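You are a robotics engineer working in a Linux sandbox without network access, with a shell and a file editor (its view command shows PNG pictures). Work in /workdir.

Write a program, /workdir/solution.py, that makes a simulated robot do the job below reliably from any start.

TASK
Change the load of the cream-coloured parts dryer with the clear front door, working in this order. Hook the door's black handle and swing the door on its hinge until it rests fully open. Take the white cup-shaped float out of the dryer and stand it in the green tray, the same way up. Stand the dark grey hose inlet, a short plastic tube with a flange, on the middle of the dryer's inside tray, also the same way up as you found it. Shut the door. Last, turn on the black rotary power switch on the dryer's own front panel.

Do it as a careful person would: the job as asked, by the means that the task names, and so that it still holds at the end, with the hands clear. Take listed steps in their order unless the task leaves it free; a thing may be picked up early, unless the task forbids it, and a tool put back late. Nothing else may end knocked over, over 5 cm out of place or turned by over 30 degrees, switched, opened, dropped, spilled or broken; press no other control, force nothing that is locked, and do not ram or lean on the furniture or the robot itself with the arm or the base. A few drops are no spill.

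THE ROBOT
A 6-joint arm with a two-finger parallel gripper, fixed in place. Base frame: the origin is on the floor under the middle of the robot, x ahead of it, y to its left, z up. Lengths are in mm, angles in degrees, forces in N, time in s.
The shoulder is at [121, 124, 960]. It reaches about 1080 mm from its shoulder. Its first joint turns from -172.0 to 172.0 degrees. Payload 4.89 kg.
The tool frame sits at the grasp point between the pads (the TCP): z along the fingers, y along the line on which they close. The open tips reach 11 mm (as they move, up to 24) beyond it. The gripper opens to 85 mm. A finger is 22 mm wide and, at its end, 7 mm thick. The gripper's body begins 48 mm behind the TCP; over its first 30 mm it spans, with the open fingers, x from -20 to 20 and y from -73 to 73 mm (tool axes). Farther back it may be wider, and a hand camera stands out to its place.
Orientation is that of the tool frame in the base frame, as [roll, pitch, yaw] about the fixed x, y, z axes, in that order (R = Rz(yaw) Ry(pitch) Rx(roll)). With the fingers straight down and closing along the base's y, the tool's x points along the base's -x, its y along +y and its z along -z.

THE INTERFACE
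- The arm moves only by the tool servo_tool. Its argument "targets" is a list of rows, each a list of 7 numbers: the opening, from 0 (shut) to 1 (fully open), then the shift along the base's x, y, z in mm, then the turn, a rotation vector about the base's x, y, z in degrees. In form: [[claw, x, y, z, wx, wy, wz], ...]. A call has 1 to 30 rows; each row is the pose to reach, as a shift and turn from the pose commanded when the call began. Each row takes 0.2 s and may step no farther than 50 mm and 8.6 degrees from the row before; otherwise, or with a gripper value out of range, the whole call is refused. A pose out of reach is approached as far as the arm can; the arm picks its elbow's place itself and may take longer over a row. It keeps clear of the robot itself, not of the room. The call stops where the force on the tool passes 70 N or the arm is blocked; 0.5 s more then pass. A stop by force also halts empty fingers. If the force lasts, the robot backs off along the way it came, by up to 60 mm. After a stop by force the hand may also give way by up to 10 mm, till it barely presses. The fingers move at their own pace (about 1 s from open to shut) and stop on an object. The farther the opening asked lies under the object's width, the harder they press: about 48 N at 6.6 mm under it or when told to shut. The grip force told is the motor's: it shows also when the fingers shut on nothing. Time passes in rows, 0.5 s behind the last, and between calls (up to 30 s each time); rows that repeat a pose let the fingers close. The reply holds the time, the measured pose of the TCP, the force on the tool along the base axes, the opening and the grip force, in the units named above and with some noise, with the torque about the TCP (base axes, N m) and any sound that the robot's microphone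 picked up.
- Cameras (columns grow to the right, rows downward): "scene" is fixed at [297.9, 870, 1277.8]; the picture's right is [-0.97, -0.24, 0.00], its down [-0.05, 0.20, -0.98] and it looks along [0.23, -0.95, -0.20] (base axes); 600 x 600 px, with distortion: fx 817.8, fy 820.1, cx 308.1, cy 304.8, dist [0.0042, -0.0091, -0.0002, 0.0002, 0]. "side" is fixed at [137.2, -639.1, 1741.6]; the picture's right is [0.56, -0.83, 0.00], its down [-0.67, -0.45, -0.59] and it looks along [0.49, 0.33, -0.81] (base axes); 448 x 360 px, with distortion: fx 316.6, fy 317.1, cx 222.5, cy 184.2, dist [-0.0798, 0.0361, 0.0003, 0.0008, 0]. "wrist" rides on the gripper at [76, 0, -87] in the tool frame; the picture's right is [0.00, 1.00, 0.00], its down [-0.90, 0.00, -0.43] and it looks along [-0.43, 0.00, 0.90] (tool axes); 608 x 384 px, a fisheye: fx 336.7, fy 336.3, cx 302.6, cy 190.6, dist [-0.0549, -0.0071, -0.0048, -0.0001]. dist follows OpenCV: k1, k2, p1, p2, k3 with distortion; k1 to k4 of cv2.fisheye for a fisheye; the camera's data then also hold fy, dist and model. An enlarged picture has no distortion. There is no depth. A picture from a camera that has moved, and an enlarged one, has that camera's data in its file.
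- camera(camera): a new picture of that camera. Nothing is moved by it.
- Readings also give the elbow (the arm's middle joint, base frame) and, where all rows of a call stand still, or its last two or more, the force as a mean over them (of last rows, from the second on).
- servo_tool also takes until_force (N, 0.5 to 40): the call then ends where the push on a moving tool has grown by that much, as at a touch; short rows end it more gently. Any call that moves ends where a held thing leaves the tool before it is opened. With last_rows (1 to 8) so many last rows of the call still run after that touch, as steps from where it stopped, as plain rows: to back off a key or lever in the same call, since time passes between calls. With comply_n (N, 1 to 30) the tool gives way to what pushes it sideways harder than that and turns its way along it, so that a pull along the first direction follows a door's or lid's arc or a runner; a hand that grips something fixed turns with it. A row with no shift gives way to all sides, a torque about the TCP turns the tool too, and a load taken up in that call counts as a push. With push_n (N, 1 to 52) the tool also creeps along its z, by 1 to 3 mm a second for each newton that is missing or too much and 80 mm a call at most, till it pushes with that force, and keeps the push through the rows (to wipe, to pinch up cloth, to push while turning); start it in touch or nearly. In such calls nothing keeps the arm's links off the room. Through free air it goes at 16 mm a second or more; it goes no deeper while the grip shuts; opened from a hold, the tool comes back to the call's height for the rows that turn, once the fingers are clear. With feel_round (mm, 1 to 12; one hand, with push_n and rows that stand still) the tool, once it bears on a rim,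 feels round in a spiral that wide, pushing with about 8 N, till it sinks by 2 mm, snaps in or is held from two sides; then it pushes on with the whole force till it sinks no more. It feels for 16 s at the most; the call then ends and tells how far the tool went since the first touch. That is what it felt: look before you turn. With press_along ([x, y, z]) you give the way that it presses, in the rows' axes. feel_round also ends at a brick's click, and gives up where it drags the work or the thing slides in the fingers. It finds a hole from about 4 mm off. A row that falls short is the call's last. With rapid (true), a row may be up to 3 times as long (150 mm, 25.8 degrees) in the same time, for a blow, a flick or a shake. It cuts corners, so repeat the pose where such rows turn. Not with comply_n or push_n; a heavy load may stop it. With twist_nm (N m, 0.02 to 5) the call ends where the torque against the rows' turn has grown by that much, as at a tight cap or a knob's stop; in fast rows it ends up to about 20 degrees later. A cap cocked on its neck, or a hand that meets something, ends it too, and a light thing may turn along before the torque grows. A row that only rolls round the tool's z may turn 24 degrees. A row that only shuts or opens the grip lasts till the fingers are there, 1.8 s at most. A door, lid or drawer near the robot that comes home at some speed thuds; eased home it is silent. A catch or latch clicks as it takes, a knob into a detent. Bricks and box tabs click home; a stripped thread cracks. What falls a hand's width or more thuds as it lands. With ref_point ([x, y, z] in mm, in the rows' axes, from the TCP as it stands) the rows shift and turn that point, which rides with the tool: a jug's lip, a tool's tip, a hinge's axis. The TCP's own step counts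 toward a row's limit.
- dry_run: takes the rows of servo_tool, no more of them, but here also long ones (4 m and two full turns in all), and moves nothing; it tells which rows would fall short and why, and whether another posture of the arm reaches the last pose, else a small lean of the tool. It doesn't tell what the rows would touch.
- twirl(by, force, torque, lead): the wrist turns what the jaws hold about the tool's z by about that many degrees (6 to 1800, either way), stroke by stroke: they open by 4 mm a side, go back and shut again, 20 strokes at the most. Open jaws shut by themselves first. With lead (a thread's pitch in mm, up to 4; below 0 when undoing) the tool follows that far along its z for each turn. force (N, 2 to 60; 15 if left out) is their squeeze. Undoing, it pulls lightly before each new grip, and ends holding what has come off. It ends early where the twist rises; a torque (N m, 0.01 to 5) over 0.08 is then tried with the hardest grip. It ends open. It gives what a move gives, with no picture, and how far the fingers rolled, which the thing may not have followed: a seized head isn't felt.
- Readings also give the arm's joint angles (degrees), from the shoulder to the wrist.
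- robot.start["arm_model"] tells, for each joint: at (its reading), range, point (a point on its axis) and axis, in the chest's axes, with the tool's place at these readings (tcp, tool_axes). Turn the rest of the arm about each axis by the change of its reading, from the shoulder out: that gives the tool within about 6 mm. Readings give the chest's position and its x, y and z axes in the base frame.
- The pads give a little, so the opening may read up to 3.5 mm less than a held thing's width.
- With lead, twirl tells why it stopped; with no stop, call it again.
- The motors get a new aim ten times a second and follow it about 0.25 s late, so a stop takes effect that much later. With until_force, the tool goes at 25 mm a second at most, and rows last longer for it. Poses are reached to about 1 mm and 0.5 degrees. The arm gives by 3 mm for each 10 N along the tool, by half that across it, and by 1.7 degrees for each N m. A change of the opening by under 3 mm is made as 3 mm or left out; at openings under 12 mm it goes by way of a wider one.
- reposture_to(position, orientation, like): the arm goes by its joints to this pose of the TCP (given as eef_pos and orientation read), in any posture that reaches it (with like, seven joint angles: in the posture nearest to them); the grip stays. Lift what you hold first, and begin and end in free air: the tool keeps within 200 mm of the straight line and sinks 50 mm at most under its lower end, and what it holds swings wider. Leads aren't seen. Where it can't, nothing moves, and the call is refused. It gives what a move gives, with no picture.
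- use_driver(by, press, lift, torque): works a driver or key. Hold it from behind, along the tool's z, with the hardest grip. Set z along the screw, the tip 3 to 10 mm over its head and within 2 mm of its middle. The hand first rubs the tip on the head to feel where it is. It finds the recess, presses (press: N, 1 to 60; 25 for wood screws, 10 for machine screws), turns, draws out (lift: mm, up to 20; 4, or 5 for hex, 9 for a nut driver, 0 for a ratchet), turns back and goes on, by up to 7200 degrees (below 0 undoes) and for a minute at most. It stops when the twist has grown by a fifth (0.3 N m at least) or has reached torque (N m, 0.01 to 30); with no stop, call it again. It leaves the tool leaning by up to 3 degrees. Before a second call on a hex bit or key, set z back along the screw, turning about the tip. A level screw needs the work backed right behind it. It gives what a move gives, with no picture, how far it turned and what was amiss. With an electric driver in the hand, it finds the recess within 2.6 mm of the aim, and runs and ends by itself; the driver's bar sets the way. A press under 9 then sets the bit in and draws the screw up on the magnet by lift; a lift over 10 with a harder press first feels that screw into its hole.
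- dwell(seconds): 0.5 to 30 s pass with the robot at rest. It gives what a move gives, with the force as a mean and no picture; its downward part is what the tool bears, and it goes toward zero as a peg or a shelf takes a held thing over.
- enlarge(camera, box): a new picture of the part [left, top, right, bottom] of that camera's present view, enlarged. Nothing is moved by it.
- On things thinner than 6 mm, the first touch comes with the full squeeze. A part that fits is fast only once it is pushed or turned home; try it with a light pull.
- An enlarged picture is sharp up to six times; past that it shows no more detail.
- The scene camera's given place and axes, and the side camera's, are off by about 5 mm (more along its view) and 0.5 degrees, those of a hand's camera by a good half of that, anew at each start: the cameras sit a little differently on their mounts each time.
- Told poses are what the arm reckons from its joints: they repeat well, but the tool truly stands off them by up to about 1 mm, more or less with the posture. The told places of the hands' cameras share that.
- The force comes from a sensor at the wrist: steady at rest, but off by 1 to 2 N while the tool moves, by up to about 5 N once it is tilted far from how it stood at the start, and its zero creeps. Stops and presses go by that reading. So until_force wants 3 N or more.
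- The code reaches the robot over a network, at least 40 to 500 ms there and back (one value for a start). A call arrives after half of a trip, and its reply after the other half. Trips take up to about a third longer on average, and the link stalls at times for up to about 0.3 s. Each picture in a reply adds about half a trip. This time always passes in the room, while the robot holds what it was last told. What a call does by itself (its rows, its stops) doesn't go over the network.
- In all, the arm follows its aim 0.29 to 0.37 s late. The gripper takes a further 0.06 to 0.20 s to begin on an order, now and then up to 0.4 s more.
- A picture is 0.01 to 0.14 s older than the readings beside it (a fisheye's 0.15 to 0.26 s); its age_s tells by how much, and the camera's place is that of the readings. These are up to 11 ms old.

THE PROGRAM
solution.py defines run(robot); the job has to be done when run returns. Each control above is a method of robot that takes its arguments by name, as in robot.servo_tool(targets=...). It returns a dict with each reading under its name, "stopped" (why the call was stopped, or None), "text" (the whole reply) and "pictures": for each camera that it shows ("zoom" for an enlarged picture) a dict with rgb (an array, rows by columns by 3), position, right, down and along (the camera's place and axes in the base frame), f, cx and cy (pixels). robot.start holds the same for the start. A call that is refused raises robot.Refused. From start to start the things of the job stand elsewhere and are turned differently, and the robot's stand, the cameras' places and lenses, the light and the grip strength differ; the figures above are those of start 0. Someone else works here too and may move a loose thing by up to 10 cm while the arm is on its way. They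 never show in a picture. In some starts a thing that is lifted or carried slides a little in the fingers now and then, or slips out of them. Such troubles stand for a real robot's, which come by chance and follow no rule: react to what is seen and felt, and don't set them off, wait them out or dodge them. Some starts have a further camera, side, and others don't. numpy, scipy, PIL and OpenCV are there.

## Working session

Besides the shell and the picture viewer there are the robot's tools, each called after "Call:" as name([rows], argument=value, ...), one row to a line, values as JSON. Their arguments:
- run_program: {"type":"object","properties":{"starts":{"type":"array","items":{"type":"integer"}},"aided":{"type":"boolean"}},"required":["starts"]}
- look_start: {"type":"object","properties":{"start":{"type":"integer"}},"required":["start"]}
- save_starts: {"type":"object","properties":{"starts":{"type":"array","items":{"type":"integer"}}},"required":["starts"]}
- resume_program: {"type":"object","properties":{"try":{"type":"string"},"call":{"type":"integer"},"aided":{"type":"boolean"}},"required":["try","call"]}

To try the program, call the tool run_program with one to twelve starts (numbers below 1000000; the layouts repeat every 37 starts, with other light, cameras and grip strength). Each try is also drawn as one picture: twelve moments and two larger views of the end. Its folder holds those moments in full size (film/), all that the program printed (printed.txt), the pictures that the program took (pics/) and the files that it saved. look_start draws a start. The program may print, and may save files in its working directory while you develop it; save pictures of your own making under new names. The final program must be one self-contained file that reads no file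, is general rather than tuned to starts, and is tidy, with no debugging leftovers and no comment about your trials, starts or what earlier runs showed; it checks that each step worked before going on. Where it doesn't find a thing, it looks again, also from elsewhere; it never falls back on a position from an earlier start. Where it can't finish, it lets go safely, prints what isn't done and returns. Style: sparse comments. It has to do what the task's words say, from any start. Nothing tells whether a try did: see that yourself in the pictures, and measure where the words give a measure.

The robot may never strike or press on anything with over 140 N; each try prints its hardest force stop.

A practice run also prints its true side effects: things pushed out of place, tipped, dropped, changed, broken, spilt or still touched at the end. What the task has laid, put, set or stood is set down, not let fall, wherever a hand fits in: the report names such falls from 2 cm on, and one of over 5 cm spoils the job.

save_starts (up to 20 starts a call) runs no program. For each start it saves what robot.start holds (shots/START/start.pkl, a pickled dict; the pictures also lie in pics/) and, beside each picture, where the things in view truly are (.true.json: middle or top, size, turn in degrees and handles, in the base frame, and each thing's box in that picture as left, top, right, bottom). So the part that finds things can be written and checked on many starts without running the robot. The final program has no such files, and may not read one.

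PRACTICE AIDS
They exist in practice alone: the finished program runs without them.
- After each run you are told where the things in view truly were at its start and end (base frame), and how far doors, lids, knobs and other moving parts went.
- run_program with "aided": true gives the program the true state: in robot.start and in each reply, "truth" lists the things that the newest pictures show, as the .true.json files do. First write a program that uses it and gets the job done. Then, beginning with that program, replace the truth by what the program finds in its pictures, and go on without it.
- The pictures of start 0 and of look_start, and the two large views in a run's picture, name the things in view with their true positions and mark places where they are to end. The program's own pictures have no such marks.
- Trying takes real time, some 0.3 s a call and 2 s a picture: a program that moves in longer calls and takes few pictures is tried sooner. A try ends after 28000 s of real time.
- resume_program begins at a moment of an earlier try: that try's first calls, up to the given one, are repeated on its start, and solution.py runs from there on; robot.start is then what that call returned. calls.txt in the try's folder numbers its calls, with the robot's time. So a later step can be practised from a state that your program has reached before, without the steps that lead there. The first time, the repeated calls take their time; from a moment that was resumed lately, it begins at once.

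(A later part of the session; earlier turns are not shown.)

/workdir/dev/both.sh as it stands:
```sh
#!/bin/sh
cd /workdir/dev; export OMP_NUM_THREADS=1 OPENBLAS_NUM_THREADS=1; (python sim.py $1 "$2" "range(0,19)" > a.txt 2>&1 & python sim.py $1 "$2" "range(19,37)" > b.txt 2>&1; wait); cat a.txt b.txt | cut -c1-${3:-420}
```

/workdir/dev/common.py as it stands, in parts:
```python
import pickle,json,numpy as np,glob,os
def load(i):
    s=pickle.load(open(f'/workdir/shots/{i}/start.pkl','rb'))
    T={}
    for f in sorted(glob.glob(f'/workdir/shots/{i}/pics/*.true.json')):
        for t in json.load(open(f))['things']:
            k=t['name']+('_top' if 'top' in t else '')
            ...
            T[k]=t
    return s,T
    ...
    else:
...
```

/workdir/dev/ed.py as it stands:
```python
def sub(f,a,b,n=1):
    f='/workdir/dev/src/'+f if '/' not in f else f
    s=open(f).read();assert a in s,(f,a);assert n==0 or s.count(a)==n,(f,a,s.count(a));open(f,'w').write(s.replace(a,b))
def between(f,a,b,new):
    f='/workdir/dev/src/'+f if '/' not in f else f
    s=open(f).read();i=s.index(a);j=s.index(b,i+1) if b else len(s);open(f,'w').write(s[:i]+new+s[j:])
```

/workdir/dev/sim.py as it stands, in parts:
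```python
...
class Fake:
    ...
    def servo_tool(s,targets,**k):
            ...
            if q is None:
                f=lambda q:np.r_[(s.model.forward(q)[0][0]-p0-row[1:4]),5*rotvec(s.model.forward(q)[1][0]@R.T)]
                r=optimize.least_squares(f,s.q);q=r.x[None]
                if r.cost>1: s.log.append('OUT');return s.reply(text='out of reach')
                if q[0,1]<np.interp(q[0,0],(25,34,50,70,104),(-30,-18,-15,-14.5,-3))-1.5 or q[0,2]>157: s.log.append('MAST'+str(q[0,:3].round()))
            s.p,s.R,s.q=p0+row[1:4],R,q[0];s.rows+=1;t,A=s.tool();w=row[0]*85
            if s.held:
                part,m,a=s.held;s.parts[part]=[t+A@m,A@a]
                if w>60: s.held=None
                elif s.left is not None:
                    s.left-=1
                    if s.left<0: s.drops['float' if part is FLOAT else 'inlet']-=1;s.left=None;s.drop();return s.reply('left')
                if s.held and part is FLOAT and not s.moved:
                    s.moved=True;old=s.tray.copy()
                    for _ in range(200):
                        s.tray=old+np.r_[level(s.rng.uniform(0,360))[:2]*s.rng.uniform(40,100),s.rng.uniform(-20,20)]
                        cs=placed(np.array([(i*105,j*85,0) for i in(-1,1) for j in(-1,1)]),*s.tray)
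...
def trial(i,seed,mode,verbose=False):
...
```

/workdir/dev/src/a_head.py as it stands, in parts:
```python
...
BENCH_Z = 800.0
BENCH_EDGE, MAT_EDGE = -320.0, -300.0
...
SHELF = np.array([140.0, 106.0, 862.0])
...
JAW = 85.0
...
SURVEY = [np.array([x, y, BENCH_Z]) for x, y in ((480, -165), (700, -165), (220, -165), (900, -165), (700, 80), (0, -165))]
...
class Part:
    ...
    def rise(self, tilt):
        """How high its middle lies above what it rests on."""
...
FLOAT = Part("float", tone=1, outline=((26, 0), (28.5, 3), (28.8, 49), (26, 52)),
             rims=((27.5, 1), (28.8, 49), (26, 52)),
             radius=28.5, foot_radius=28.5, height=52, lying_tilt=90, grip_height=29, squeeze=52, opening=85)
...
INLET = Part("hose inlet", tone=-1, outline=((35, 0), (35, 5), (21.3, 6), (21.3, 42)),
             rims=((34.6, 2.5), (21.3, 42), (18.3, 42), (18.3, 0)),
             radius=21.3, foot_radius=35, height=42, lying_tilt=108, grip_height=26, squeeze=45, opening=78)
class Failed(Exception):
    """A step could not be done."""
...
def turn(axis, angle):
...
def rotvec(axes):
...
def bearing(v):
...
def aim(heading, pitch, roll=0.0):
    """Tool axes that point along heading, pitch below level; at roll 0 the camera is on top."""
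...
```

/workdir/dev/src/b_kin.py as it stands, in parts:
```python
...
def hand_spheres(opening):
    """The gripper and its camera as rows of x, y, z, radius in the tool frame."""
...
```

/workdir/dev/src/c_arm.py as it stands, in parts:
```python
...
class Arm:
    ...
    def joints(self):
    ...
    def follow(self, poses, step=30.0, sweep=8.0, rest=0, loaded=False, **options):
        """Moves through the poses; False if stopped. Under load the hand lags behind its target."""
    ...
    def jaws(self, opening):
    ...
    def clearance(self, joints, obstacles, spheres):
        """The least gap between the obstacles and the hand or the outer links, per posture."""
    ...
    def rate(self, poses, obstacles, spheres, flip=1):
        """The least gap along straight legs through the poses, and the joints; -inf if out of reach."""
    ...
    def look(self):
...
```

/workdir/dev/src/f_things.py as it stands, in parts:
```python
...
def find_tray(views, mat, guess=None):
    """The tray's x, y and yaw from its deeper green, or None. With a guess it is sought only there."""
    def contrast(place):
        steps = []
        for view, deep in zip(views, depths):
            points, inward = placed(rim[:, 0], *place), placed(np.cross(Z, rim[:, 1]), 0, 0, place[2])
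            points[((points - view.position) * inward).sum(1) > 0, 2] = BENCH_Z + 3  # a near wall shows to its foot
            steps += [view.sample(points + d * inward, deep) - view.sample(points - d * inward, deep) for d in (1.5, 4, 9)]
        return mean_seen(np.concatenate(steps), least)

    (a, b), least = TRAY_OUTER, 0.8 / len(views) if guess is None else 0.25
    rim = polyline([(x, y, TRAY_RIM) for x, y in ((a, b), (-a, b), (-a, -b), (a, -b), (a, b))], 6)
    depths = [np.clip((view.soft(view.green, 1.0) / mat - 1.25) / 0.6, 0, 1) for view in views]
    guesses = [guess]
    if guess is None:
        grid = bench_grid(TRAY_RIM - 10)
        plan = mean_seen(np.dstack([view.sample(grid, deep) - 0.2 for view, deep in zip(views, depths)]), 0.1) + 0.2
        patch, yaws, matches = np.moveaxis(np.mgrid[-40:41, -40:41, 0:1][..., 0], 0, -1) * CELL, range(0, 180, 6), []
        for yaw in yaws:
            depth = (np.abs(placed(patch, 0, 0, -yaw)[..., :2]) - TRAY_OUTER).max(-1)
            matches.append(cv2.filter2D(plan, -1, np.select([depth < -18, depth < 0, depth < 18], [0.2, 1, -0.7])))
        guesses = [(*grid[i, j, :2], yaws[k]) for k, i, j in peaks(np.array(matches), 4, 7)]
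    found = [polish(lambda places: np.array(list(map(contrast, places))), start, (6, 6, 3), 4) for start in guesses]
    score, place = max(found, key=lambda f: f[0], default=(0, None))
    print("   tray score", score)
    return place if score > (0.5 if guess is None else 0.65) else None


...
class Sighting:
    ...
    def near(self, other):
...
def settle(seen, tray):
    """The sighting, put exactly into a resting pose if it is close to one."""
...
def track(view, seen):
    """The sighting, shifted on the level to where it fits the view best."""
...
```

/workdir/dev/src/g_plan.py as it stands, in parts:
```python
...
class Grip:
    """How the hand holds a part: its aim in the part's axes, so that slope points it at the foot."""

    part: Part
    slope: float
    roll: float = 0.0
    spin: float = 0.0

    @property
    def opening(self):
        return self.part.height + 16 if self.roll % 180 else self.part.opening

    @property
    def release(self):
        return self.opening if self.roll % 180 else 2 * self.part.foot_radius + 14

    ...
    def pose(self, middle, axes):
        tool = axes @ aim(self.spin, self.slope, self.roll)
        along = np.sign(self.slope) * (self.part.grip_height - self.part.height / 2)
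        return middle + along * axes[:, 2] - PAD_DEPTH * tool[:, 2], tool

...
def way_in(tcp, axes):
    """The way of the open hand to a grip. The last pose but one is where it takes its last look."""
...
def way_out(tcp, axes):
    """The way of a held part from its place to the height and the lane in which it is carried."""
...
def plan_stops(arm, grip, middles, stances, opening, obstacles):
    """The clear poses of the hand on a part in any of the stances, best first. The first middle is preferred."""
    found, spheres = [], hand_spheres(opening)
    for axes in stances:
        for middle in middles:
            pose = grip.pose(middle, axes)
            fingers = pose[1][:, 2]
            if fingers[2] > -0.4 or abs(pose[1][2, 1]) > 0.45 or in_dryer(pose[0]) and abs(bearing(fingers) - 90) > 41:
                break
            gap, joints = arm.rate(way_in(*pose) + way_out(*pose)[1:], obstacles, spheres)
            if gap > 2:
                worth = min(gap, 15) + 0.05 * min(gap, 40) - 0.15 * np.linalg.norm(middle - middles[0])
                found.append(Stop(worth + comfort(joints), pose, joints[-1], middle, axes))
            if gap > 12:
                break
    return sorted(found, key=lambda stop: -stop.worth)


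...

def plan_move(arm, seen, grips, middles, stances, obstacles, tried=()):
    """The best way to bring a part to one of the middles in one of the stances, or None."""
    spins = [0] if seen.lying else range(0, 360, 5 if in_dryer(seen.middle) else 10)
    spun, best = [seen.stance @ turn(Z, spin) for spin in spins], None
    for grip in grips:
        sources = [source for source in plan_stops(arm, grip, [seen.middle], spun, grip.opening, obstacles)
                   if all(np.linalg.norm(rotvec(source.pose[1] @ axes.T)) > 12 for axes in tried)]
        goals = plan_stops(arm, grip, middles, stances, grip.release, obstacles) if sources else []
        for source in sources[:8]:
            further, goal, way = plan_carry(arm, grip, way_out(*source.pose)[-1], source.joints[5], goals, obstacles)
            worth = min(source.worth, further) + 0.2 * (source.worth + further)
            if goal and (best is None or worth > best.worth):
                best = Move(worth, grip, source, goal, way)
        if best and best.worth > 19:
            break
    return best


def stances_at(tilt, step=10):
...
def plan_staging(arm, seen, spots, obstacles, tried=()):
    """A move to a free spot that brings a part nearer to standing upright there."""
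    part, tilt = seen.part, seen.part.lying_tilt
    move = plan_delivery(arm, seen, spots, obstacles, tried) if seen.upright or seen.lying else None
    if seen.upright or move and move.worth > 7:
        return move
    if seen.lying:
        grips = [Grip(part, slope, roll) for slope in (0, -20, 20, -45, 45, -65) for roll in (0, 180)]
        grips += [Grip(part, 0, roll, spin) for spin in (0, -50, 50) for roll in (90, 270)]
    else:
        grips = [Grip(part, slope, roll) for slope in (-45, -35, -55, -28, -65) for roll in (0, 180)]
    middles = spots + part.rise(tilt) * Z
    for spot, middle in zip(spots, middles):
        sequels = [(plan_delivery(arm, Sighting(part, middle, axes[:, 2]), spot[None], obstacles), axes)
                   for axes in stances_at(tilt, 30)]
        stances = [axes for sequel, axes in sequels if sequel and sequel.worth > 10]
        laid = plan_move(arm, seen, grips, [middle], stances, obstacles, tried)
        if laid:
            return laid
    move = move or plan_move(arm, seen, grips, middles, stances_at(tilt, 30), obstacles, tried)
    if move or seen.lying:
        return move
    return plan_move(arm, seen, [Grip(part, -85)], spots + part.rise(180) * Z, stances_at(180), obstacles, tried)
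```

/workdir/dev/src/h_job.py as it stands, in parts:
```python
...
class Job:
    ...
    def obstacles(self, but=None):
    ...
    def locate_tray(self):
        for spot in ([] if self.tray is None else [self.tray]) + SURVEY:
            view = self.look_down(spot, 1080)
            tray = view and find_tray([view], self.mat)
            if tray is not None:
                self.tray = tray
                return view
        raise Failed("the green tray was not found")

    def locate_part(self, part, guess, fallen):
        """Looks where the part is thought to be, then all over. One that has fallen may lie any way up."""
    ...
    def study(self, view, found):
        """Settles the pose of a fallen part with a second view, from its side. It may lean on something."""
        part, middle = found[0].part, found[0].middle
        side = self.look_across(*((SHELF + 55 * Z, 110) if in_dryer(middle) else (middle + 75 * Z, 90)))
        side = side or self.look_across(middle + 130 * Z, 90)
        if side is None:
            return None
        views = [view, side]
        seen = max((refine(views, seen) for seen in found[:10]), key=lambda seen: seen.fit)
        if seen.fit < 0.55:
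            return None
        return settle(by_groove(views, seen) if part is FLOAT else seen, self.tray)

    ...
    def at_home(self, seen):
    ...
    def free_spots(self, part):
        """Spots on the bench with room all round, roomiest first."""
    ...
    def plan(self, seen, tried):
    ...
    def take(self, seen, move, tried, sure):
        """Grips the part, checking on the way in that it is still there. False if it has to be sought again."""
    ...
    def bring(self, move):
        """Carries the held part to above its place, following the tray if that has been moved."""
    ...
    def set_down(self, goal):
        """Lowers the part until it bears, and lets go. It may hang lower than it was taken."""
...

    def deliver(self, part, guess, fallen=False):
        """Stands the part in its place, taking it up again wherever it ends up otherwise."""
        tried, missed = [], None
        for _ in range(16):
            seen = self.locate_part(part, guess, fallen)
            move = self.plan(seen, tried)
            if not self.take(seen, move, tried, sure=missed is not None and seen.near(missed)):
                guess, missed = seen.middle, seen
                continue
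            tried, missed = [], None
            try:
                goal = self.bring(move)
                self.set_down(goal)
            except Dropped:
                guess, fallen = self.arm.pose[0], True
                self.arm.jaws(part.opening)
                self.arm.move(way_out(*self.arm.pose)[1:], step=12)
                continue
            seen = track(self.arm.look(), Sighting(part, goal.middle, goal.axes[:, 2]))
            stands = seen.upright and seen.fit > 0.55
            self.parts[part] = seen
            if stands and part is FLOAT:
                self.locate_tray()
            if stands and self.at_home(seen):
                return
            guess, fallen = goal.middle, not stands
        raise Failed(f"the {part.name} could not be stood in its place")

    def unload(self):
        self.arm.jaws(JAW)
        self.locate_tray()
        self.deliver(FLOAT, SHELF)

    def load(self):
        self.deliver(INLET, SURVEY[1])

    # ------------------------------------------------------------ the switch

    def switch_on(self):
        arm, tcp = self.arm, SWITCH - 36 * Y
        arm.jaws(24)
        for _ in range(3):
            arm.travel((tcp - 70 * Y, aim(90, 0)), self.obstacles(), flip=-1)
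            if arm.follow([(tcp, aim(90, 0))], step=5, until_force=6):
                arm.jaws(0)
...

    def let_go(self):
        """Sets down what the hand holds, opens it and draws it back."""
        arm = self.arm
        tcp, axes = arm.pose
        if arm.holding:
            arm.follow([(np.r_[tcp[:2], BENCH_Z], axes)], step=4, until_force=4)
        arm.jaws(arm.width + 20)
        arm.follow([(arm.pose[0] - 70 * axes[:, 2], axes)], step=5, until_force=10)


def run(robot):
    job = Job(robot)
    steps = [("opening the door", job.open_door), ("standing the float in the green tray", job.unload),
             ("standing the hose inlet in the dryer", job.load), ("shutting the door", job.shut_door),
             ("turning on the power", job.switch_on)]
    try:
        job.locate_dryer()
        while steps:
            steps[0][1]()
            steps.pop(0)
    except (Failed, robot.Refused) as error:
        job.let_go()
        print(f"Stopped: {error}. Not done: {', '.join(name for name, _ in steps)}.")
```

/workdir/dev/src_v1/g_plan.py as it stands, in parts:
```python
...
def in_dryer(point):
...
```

```bash
cd /workdir/dev; cat > t.py <<'E'
from sim import *
def dbg(i,seed,mode,part):
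    ok,line,f,job=trial(i,seed,mode,True);import builtins;P=builtins.print;P(line[:140])
    seen=Sighting(part,f.parts[part][0],f.parts[part][1][:,2]);ob=job.obstacles(but=part);arm=job.arm;spots=job.free_spots(part)
    grips = [Grip(part, slope, roll,spin) for slope in range(-65,66,10) for roll in (0, 180) for spin in(0,-22,22)]+[Grip(part, 0, roll, spin) for spin in range(-60,61,10) for roll in (90, 270)]
    R=[]
    for g in grips:
        pose=g.pose(seen.middle,seen.stance);z=pose[1][:,2];ps=way_in(*pose)+way_out(*pose)[1:]
        gap,q=arm.rate(ps,ob,hand_spheres(g.opening))
        if q is None: continue
        worst=int(np.argmin([arm.clearance(q,[o],hand_spheres(g.opening)).min() for o in ob]))
        R.append((gap,g,'head %.0f pitch %.0f y %.2f q6 %.0f'%(bearing(z),np.degrees(np.arcsin(-z[2])),pose[1][2,1],q[-1,5]),worst))
    for gap,g,t,w in sorted(R,key=lambda r:-r[0])[:6]:
        goals=plan_stops(arm,g,spots+part.rise(part.lying_tilt)*Z,stances_at(part.lying_tilt,30),g.release,ob)
        m=plan_move(arm,seen,[g],spots+part.rise(part.lying_tilt)*Z,stances_at(part.lying_tilt,30),ob)
        P('  ',round(gap,1),g.slope,g.roll,g.spin,t,w,'goals',[(round(s.worth),round(s.joints[5])) for s in goals[:4]],m and round(m.worth))
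dbg(6,2,'iL',INLET);dbg(30,2,'iL',INLET);dbg(16,3,'fL',FLOAT);dbg(32,3,'fL',FLOAT);dbg(33,3,'fL',FLOAT)
E
python t.py
```

```text
6/2 foot[ 398. -772.] FAIL calls 84 6s w[22, 21]  ['drop hose  [456. -59.] t108 y-107 tray-57'] @load>deliver>plan>plan tcp[ 456. -219.  903
   4.2 0 90 20 head 23 pitch 63 y 0.31 q6 99 19 goals [(13, 29), (13, 61), (13, -5), (13, 95)] 8
   4.2 0 270 20 head 23 pitch 63 y -0.31 q6 -81 19 goals [(13, -151), (13, -119), (13, -85), (13, 141)] 8
   1.1 0 90 30 head 11 pitch 55 y 0.31 q6 104 9 goals [(12, 32), (11, 64), (11, -1), (11, 99)] None
   1.1 0 270 30 head 11 pitch 55 y -0.31 q6 -76 9 goals [(12, -148), (11, -116), (11, -81), (11, 143)] None
   -1.5 -35 0 -22 head -152 pitch 64 y 0.36 q6 -18 18 goals [(16, 138), (16, 105), (16, 71), (16, -155)] None
   -1.5 -35 180 -22 head -152 pitch 64 y -0.36 q6 162 18 goals [(16, -42), (16, -75), (16, -9), (16, -109)] None
30/2 foot[ 397. -672.] FAIL calls 93 12s w[17, 20]  ['drop hose  [121. 105.] t108 y-178 tray-148'] @load>deliver>plan>plan tcp[195. -44. 917
   6.3 0 270 -60 head 82 pitch 28 y -0.31 q6 -3 2 goals [] None
   6.0 0 270 -50 head 77 pitch 38 y -0.31 q6 4 2 goals [(9, 167), (4, -151)] None
   2.3 0 270 -40 head 72 pitch 47 y -0.31 q6 11 5 goals [(10, -61), (10, -102), (10, -141), (9, 169)] 4
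   -28.7 0 270 -30 head 64 pitch 55 y -0.31 q6 18 5 goals [(11, -59), (11, -96), (11, -133), (11, -164)] None
   -45.3 -5 0 -22 head 63 pitch 65 y 0.36 q6 108 5 goals [(16, 64), (16, 31), (16, 97), (16, -4)] None
   -45.3 -5 180 -22 head 63 pitch 65 y -0.36 q6 -72 5 goals [(16, -116), (16, -149), (16, -83), (16, 142)] None
16/3 foot[ 347. -771.] FAIL calls 55 15s w[16]  ['drop float [238. -37.] t90 y129 tray-60'] @unload>deliver>plan>plan tcp[ 266. -195.  904.]
   4.1 5 180 -22 head 26 pitch 67 y -0.37 q6 -34 18 goals [(14, -115), (14, -83), (14, -148), (14, -50)] 8
   4.1 5 0 -22 head 26 pitch 67 y 0.37 q6 146 18 goals [(14, 65), (14, 97), (14, 32), (14, 130)] 8
   2.1 15 180 -22 head 3 pitch 64 y -0.37 q6 -28 4 goals [(12, -112), (12, -144), (12, -79), (11, -45)] 4
   2.1 15 0 -22 head 3 pitch 64 y 0.37 q6 152 4 goals [(12, 68), (12, 36), (12, 101), (11, 3)] 4
   0.7 0 270 0 head 129 pitch nan y 0.00 q6 49 20 goals [(17, 155), (17, 65), (17, 35), (17, 5)] None
   -1.4 0 270 -10 head 39 pitch 80 y 0.00 q6 52 20 goals [(17, 5), (17, -27), (17, 36), (17, -58)] None
32/3 foot[  90. -654.] FAIL calls 48 12s w[17]  ['drop float [151.  76.] t90 y-122 tray-485'] @unload>deliver>plan>plan tcp[195. -44. 917.] 
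   4.8 35 0 -22 head 86 pitch 49 y 0.37 q6 20 2 goals [(8, 37), (8, 72), (8, 2), (8, -38)] 8
   4.8 35 180 -22 head 86 pitch 49 y -0.37 q6 -160 2 goals [(8, -143), (8, -108), (8, 142), (8, -69)] 8
   2.7 45 0 -22 head 78 pitch 41 y 0.37 q6 26 2 goals [(6, 40), (6, 75), (6, -34), (6, -80)] 5
   2.7 45 180 -22 head 78 pitch 41 y -0.37 q6 -154 2 goals [(6, -140), (6, -105), (6, 146), (6, 100)] 5
   0.9 55 0 -22 head 72 pitch 32 y 0.37 q6 29 2 goals [(6, 40), (5, -117), (4, -135), (4, -28)] None
   0.9 55 180 -22 head 72 pitch 32 y -0.37 q6 -151 2 goals [(6, -140), (5, 97), (5, 63), (4, 45)] None
33/3 foot[ 347. -772.] FAIL calls 55 12s w[21]  ['drop float [173. -29.] t90 y-171 tray-237'] @unload>deliver>plan>plan tcp[ 145. -187.  904
   25.2 0 270 -20 head 99 pitch 70 y 0.00 q6 -6 1 goals [(17, 26), (17, 58), (16, -39), (16, -7)] 23
   25.2 0 270 -30 head 99 pitch 60 y 0.00 q6 -6 1 goals [(17, 25), (16, 60), (16, 95), (16, -7)] 23
   21.9 0 270 -40 head 99 pitch 50 y 0.00 q6 -6 22 goals [(16, 24), (16, 60), (16, -6), (16, 99)] 23
   18.1 0 270 -10 head 99 pitch 80 y 0.00 q6 -6 5 goals [(17, 56), (17, -38), (17, 25), (16, -7)] 22
   14.6 0 90 -20 head 99 pitch 70 y -0.00 q6 174 5 goals [(17, -122), (16, 141), (16, -154), (16, 107)] 19
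   -6.6 0 270 0 head -171 pitch 90 y 0.00 q6 -6 5 goals [(17, 54), (17, -36), (16, -126), (16, 24)] None
```

```bash
cd /workdir/dev; python - <<'E'
from ed import *
sub('g_plan.py','''    roll: float = 0.0
    spin: float = 0.0
''','''    roll: float = 0.0
''')
sub('g_plan.py','aim(self.spin, self.slope, self.roll)','aim(0, self.slope, self.roll)')
sub('g_plan.py','''    spins = [0] if seen.lying else range(0, 360, 5 if in_dryer(seen.middle) else 10)
''','''    spins = range(0, 360, 5 if in_dryer(seen.middle) else 10)
''')
sub('g_plan.py','''                worth = min(gap, 15) + 0.05 * min(gap, 40) - 0.15 * np.linalg.norm(middle - middles[0])
''','''                worth = min(gap, 15) + 0.05 * min(gap, 40) - 0.15 * np.linalg.norm(middle - middles[0]) - 8 * askew
''')
sub('g_plan.py','''            fingers = pose[1][:, 2]
            if fingers[2] > -0.4 or abs(pose[1][2, 1]) > 0.45 or''','''            fingers, askew = pose[1][:, 2], abs(pose[1][2, 1])
            if fingers[2] > -0.4 or askew > 0.52 or''')
between('g_plan.py','''    if seen.lying:
        grips = [Grip(part, slope, roll) for slope in (0, -20''','''    middles = spots + part.rise(tilt)''','''    grips = [Grip(part, slope, roll) for slope in (-65, -55, -45, -35, -28, -15, 0, 15, 30, 45) for roll in (0, 180)]
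    grips += [Grip(part, 0, 90), Grip(part, 0, 270)]
    worths = {grip: source.worth for grip in grips for source in plan_sources(arm, seen, grip, obstacles, tried)[:1]}
    grips = sorted(worths, key=worths.get, reverse=True)[:10]
''')
between('g_plan.py','def plan_move(','        goals = plan_stops(arm, grip, middles, stances','''def plan_sources(arm, seen, grip, obstacles, tried):
    """The poses in which the hand can take a part, best first, without those that were tried in vain."""
    spun = [seen.stance @ turn(Z, spin) for spin in range(0, 360, 5 if in_dryer(seen.middle) else 10)]
    return [source for source in plan_stops(arm, grip, [seen.middle], spun, grip.opening, obstacles)
            if all(np.linalg.norm(rotvec(source.pose[1] @ axes.T)) > 12 for axes in tried)]


def plan_move(arm, seen, grips, middles, stances, obstacles, tried=()):
    """The best way to bring a part to one of the middles in one of the stances, or None."""
    best = None
    for grip in grips:
        sources = plan_sources(arm, seen, grip, obstacles, tried)
''')
E
python sim.py viL [2] [6,30] & python sim.py vfL [3] [16,32,33]; wait;  time ./both.sh fiL [4]
```

```text
6/2 foot[ 398. -772.] FAIL calls 144 8s w[22, 21, 5, 21]  ['drop hose  [456. -59.] t108 y-107 tray-57'] @load>deliver>locate_part tcp[ 846. -243. 1080.] q[-99.  15.  92. 130.  82. 162.] Stopped: the hose inlet was not found. 
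16/3 foot[ 347. -771.] ok calls 178 13s w[16, 0, 20, 22, 21]  ['drop float [238. -37.] t90 y129 tray-60'] 
32/3 foot[  90. -654.] ok calls 146 8s w[17, 21, 22, 21]  ['drop float [151.  76.] t90 y-122 tray-485'] 
30/2 foot[ 397. -672.] FAIL calls 125 19s w[17, 20, 7, 23]  ['drop hose  [121. 105.] t108 y-178 tray-148', 'MAST[-29.  -6. 158.]', 'MAST[-29.  -4. 159.]', 'MAST[-29.  -3. 159.]', 'MAST[-29.  -2. 159.]', 'MAST[-29.  -0. 159.]'] @load>deliver>take>travel tcp[ 369. -362. 1027.] q[ -29.  -20.  153.  169.  142. -132.] Stopped: there is no clear way for the arm. 
viL 0 of 2
33/3 foot[ 347. -772.] ok calls 183 11s w[21, 23, 23, 22, 22]  ['drop float [173. -29.] t90 y-171 tray-237'] 
vfL 3 of 3
2/4 foot[ 398. -721.] FAIL calls 233 11s w[21, 13, 22, 20, 8, 23]  ['drop float [ 273. -155.] t90 y-153 tray60', 'drop hose  [167. -84.] t108 y44 tray-67'] @load>deliver>locate_part tcp[  -0. -260. 1080.] q[ -12.    7.  101.  129.  103. -149.] Stopped: the hose inlet was not found. 
4/4 foot[ 440. -704.] FAIL calls 137 23s w[9, 22, 19, 16, 17]  ['drop float [ 565. -172.] t0 y0 tray67', 'drop hose  [347. -69.] t108 y178 tray-130'] @load>deliver>take>travel tcp[ 181. -469. 1027.] q[  60.  -12.  143.  148.  148. -110.] Stopped: there is no clear way for the arm. 
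5/4 foot[ 448. -671.] FAIL calls 215 22s w[21, 21, 11, 22, 18, 7, 23]  ['drop float [300. -87.] t180 y9 tray-70', 'drop hose  [154.  90.] t108 y-171 tray-227'] @load>deliver>locate_part tcp[140. -54. 935.] q[ -23.   35.  115.  208.  109. -169.] Stopped: the hose inlet was not found. 
8/4 foot[ 490. -704.] FAIL calls 193 22s w[17, 13, 14, 22, 22, 7, 20]  ['drop float [ 454. -172.] t180 y-86 tray60', 'drop hose  [141.  74.] t108 y169 tray-261'] @load>deliver>take>travel tcp[ 188. -431. 1027.] q[  52.   -4.  146.  188.  133. -147.] Stopped: there is no clear way for the arm. 
12/4 foot[ 440. -754.] FAIL calls 189 16s w[21, 23, 21, 22, 22, 17, 21]  ['drop float [167. -53.] t90 y67 tray-321', 'drop hose  [ 425. -181.] t108 y72 tray-55'] @load>deliver>take>travel tcp[ 192. -475. 1027.] q[  48.   -9.  149.  182.  138. -141.] Stopped: there is no clear way for the arm. 
14/4 foot[ 440. -704.] FAIL calls 191 25s w[7, 22, 21, 22, 19, 18, 17]  ['drop float [174.  60.] t180 y36 tray-283', 'drop hose  [188. -40.] t108 y-167 tray-262'] @load>deliver>take>travel tcp[ 181. -469. 1027.] q[  60.  -12.  143.  148.  148. -110.] Stopped: there is no clear way for the arm. 
16/4 foot[ 347. -771.] FAIL calls 168 14s w[16, 22, 21, 15, 21]  ['drop float [ 293. -165.] t0 y0 tray64', 'drop hose  [172. -32.] t108 y6 tray-71'] @load>deliver>locate_part tcp[ 846. -243. 1080.] q[-102.   19.   86.  128.   81.  160.] Stopped: the hose inlet was not found. 
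fiL 12 of 19
20/4 foot[ 398. -771.] FAIL calls 225 16s w[19, 18, 21, 22, 20, 18, 21]  ['drop float [ 258. -220.] t180 y-35 tray56', 'drop hose  [197. -36.] t108 y-149 tray-75'] @load>deliver>locate_part tcp[ 846. -243. 1080.] q[-99.  15.  92. 130.  82. 162.] Stopped: the hose inlet was not found. 
30/4 foot[ 397. -672.] FAIL calls 187 18s w[17, 22, 20, 14, 21]  ['drop float [ 316. -114.] t0 y0 tray55', 'drop hose  [ 452. -103.] t108 y97 tray-55'] @load>deliver>locate_part tcp[ 811. -197. 1080.] q[ -95.    8.  100.  132.   98. -162.] Stopped: the hose inlet was not found. 
35/4 foot[ 348. -672.] FAIL calls 225 22s w[17, 19, 14, 22, 21, 18, 21]  ['drop float [ 572. -191.] t180 y-175 tray64', 'drop hose  [705. -72.] t108 y-30 tray-61'] @load>deliver>locate_part tcp[ 811. -197. 1080.] q[ -98.   12.   95.  131.   97. -165.] Stopped: the hose inlet was not found. 
fiL 15 of 18
real	5m34.450s
user	10m13.020s
sys	0m0.490s
```

```bash
cd /workdir/dev; sed -i 's/if w>60: s.held=None/if w>55: s.held=None/' sim.py; python sim.py viL [2] [6,30]; time ./both.sh fiL [4]
```

```text
6/2 foot[ 398. -772.] ok calls 180 11s w[22, 21, 5, 18, 22]  ['drop hose  [456. -59.] t108 y-107 tray-57'] 
30/2 foot[ 397. -672.] ok calls 190 16s w[17, 20, 7, 13, 20]  ['drop hose  [121. 105.] t108 y-178 tray-148'] 
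viL 2 of 2
fiL 19 of 19
fiL 18 of 18
real	5m47.206s
user	10m45.334s
sys	0m0.557s
```

```bash
cd /workdir/dev; python - <<'E'
from ed import *
sub('h_job.py','''        if seen.fit < 0.55:
            return None
        return settle(''','''        if seen.fit < 0.55 or seen.middle[2] - part.rise(seen.tilt) < BENCH_Z - 10:
            return None
        return settle(''')
between('h_job.py','    def deliver(','    # ------------------------------------------------------------ the switch','''    def deliver(self, part, guess, placed=False):
        """Stands the part in its place, taking it up again wherever it ends up otherwise."""
        tried, missed, fallen = [], None, False
        for _ in range(16):
            seen = self.locate_part(part, guess, fallen)
            if placed and self.at_home(seen):
                return
            move = self.plan(seen, tried)
            if not self.take(seen, move, tried, sure=missed is not None and seen.near(missed)):
                guess, missed = seen.middle, seen
                continue
            tried, missed, placed = [], None, False
            try:
                goal = self.bring(move)
                self.set_down(goal)
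            except Dropped:
                guess, fallen = self.arm.pose[0], True
                self.arm.jaws(part.opening)
                self.arm.move(way_out(*self.arm.pose)[1:], step=12)
                continue
            seen = self.parts[part] = track(self.arm.look(), Sighting(part, goal.middle, goal.axes[:, 2]))
            stands = seen.upright and seen.fit > 0.55
            if stands and part is FLOAT:
                self.locate_tray()
            if stands and self.at_home(seen):
                return
            guess, fallen, placed = goal.middle, not stands, True
        raise Failed(f"the {part.name} could not be stood in its place")

    def unload(self):
        self.arm.jaws(JAW)
        self.locate_tray()
        self.deliver(FLOAT, SHELF)

    def load(self):
        self.deliver(INLET, SURVEY[1])
        self.locate_tray()  # the float may have been knocked or moved meanwhile
        self.deliver(FLOAT, self.parts[FLOAT].middle, placed=True)

''')
sub('h_job.py','def deliver(self, part, guess, placed=False)','def deliver(self, part, guess, put=False)')
sub('h_job.py','if placed and','if put and');sub('h_job.py','tried, missed, placed =','tried, missed, put =');sub('h_job.py','guess, fallen, placed =','guess, fallen, put =');sub('h_job.py','placed=True','put=True')
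sub('h_job.py','''                self.tray = tray
                return view
''','''                self.tray = tray
                return
''')
between('h_job.py','    def let_go(','def run(robot)','''    def let_go(self):
        """Sets down what the hand holds, opens it and draws it back."""
        arm = self.arm
        (tcp, axes), arm.grip = arm.pose, None
        if arm.holding:
            over_bench = np.maximum(tcp, (-np.inf, MAT_EDGE + 30, 0))
            arm.follow([(over_bench, axes), (np.r_[over_bench[:2], BENCH_Z], axes)], step=4, until_force=4)
        arm.jaws(arm.width + 20)
        arm.follow([(arm.pose[0] - 70 * axes[:, 2], axes)], step=5, until_force=10)


''')
sub('f_things.py','''    print("   tray score", score)
''','')
E
sed -i 's/^for _n in(.inspect.,/for _n in("locate_part","inspect",/' wrap.py; python sim.py v [0] [0,31]; ./mk.sh
```

```text
0/0 foot[ 398. -771.] ok calls 115 10s w[17, 20]   
31/0 foot[ -68. -672.] ok calls 114 5s w[19, 22]   
v 2 of 2
```

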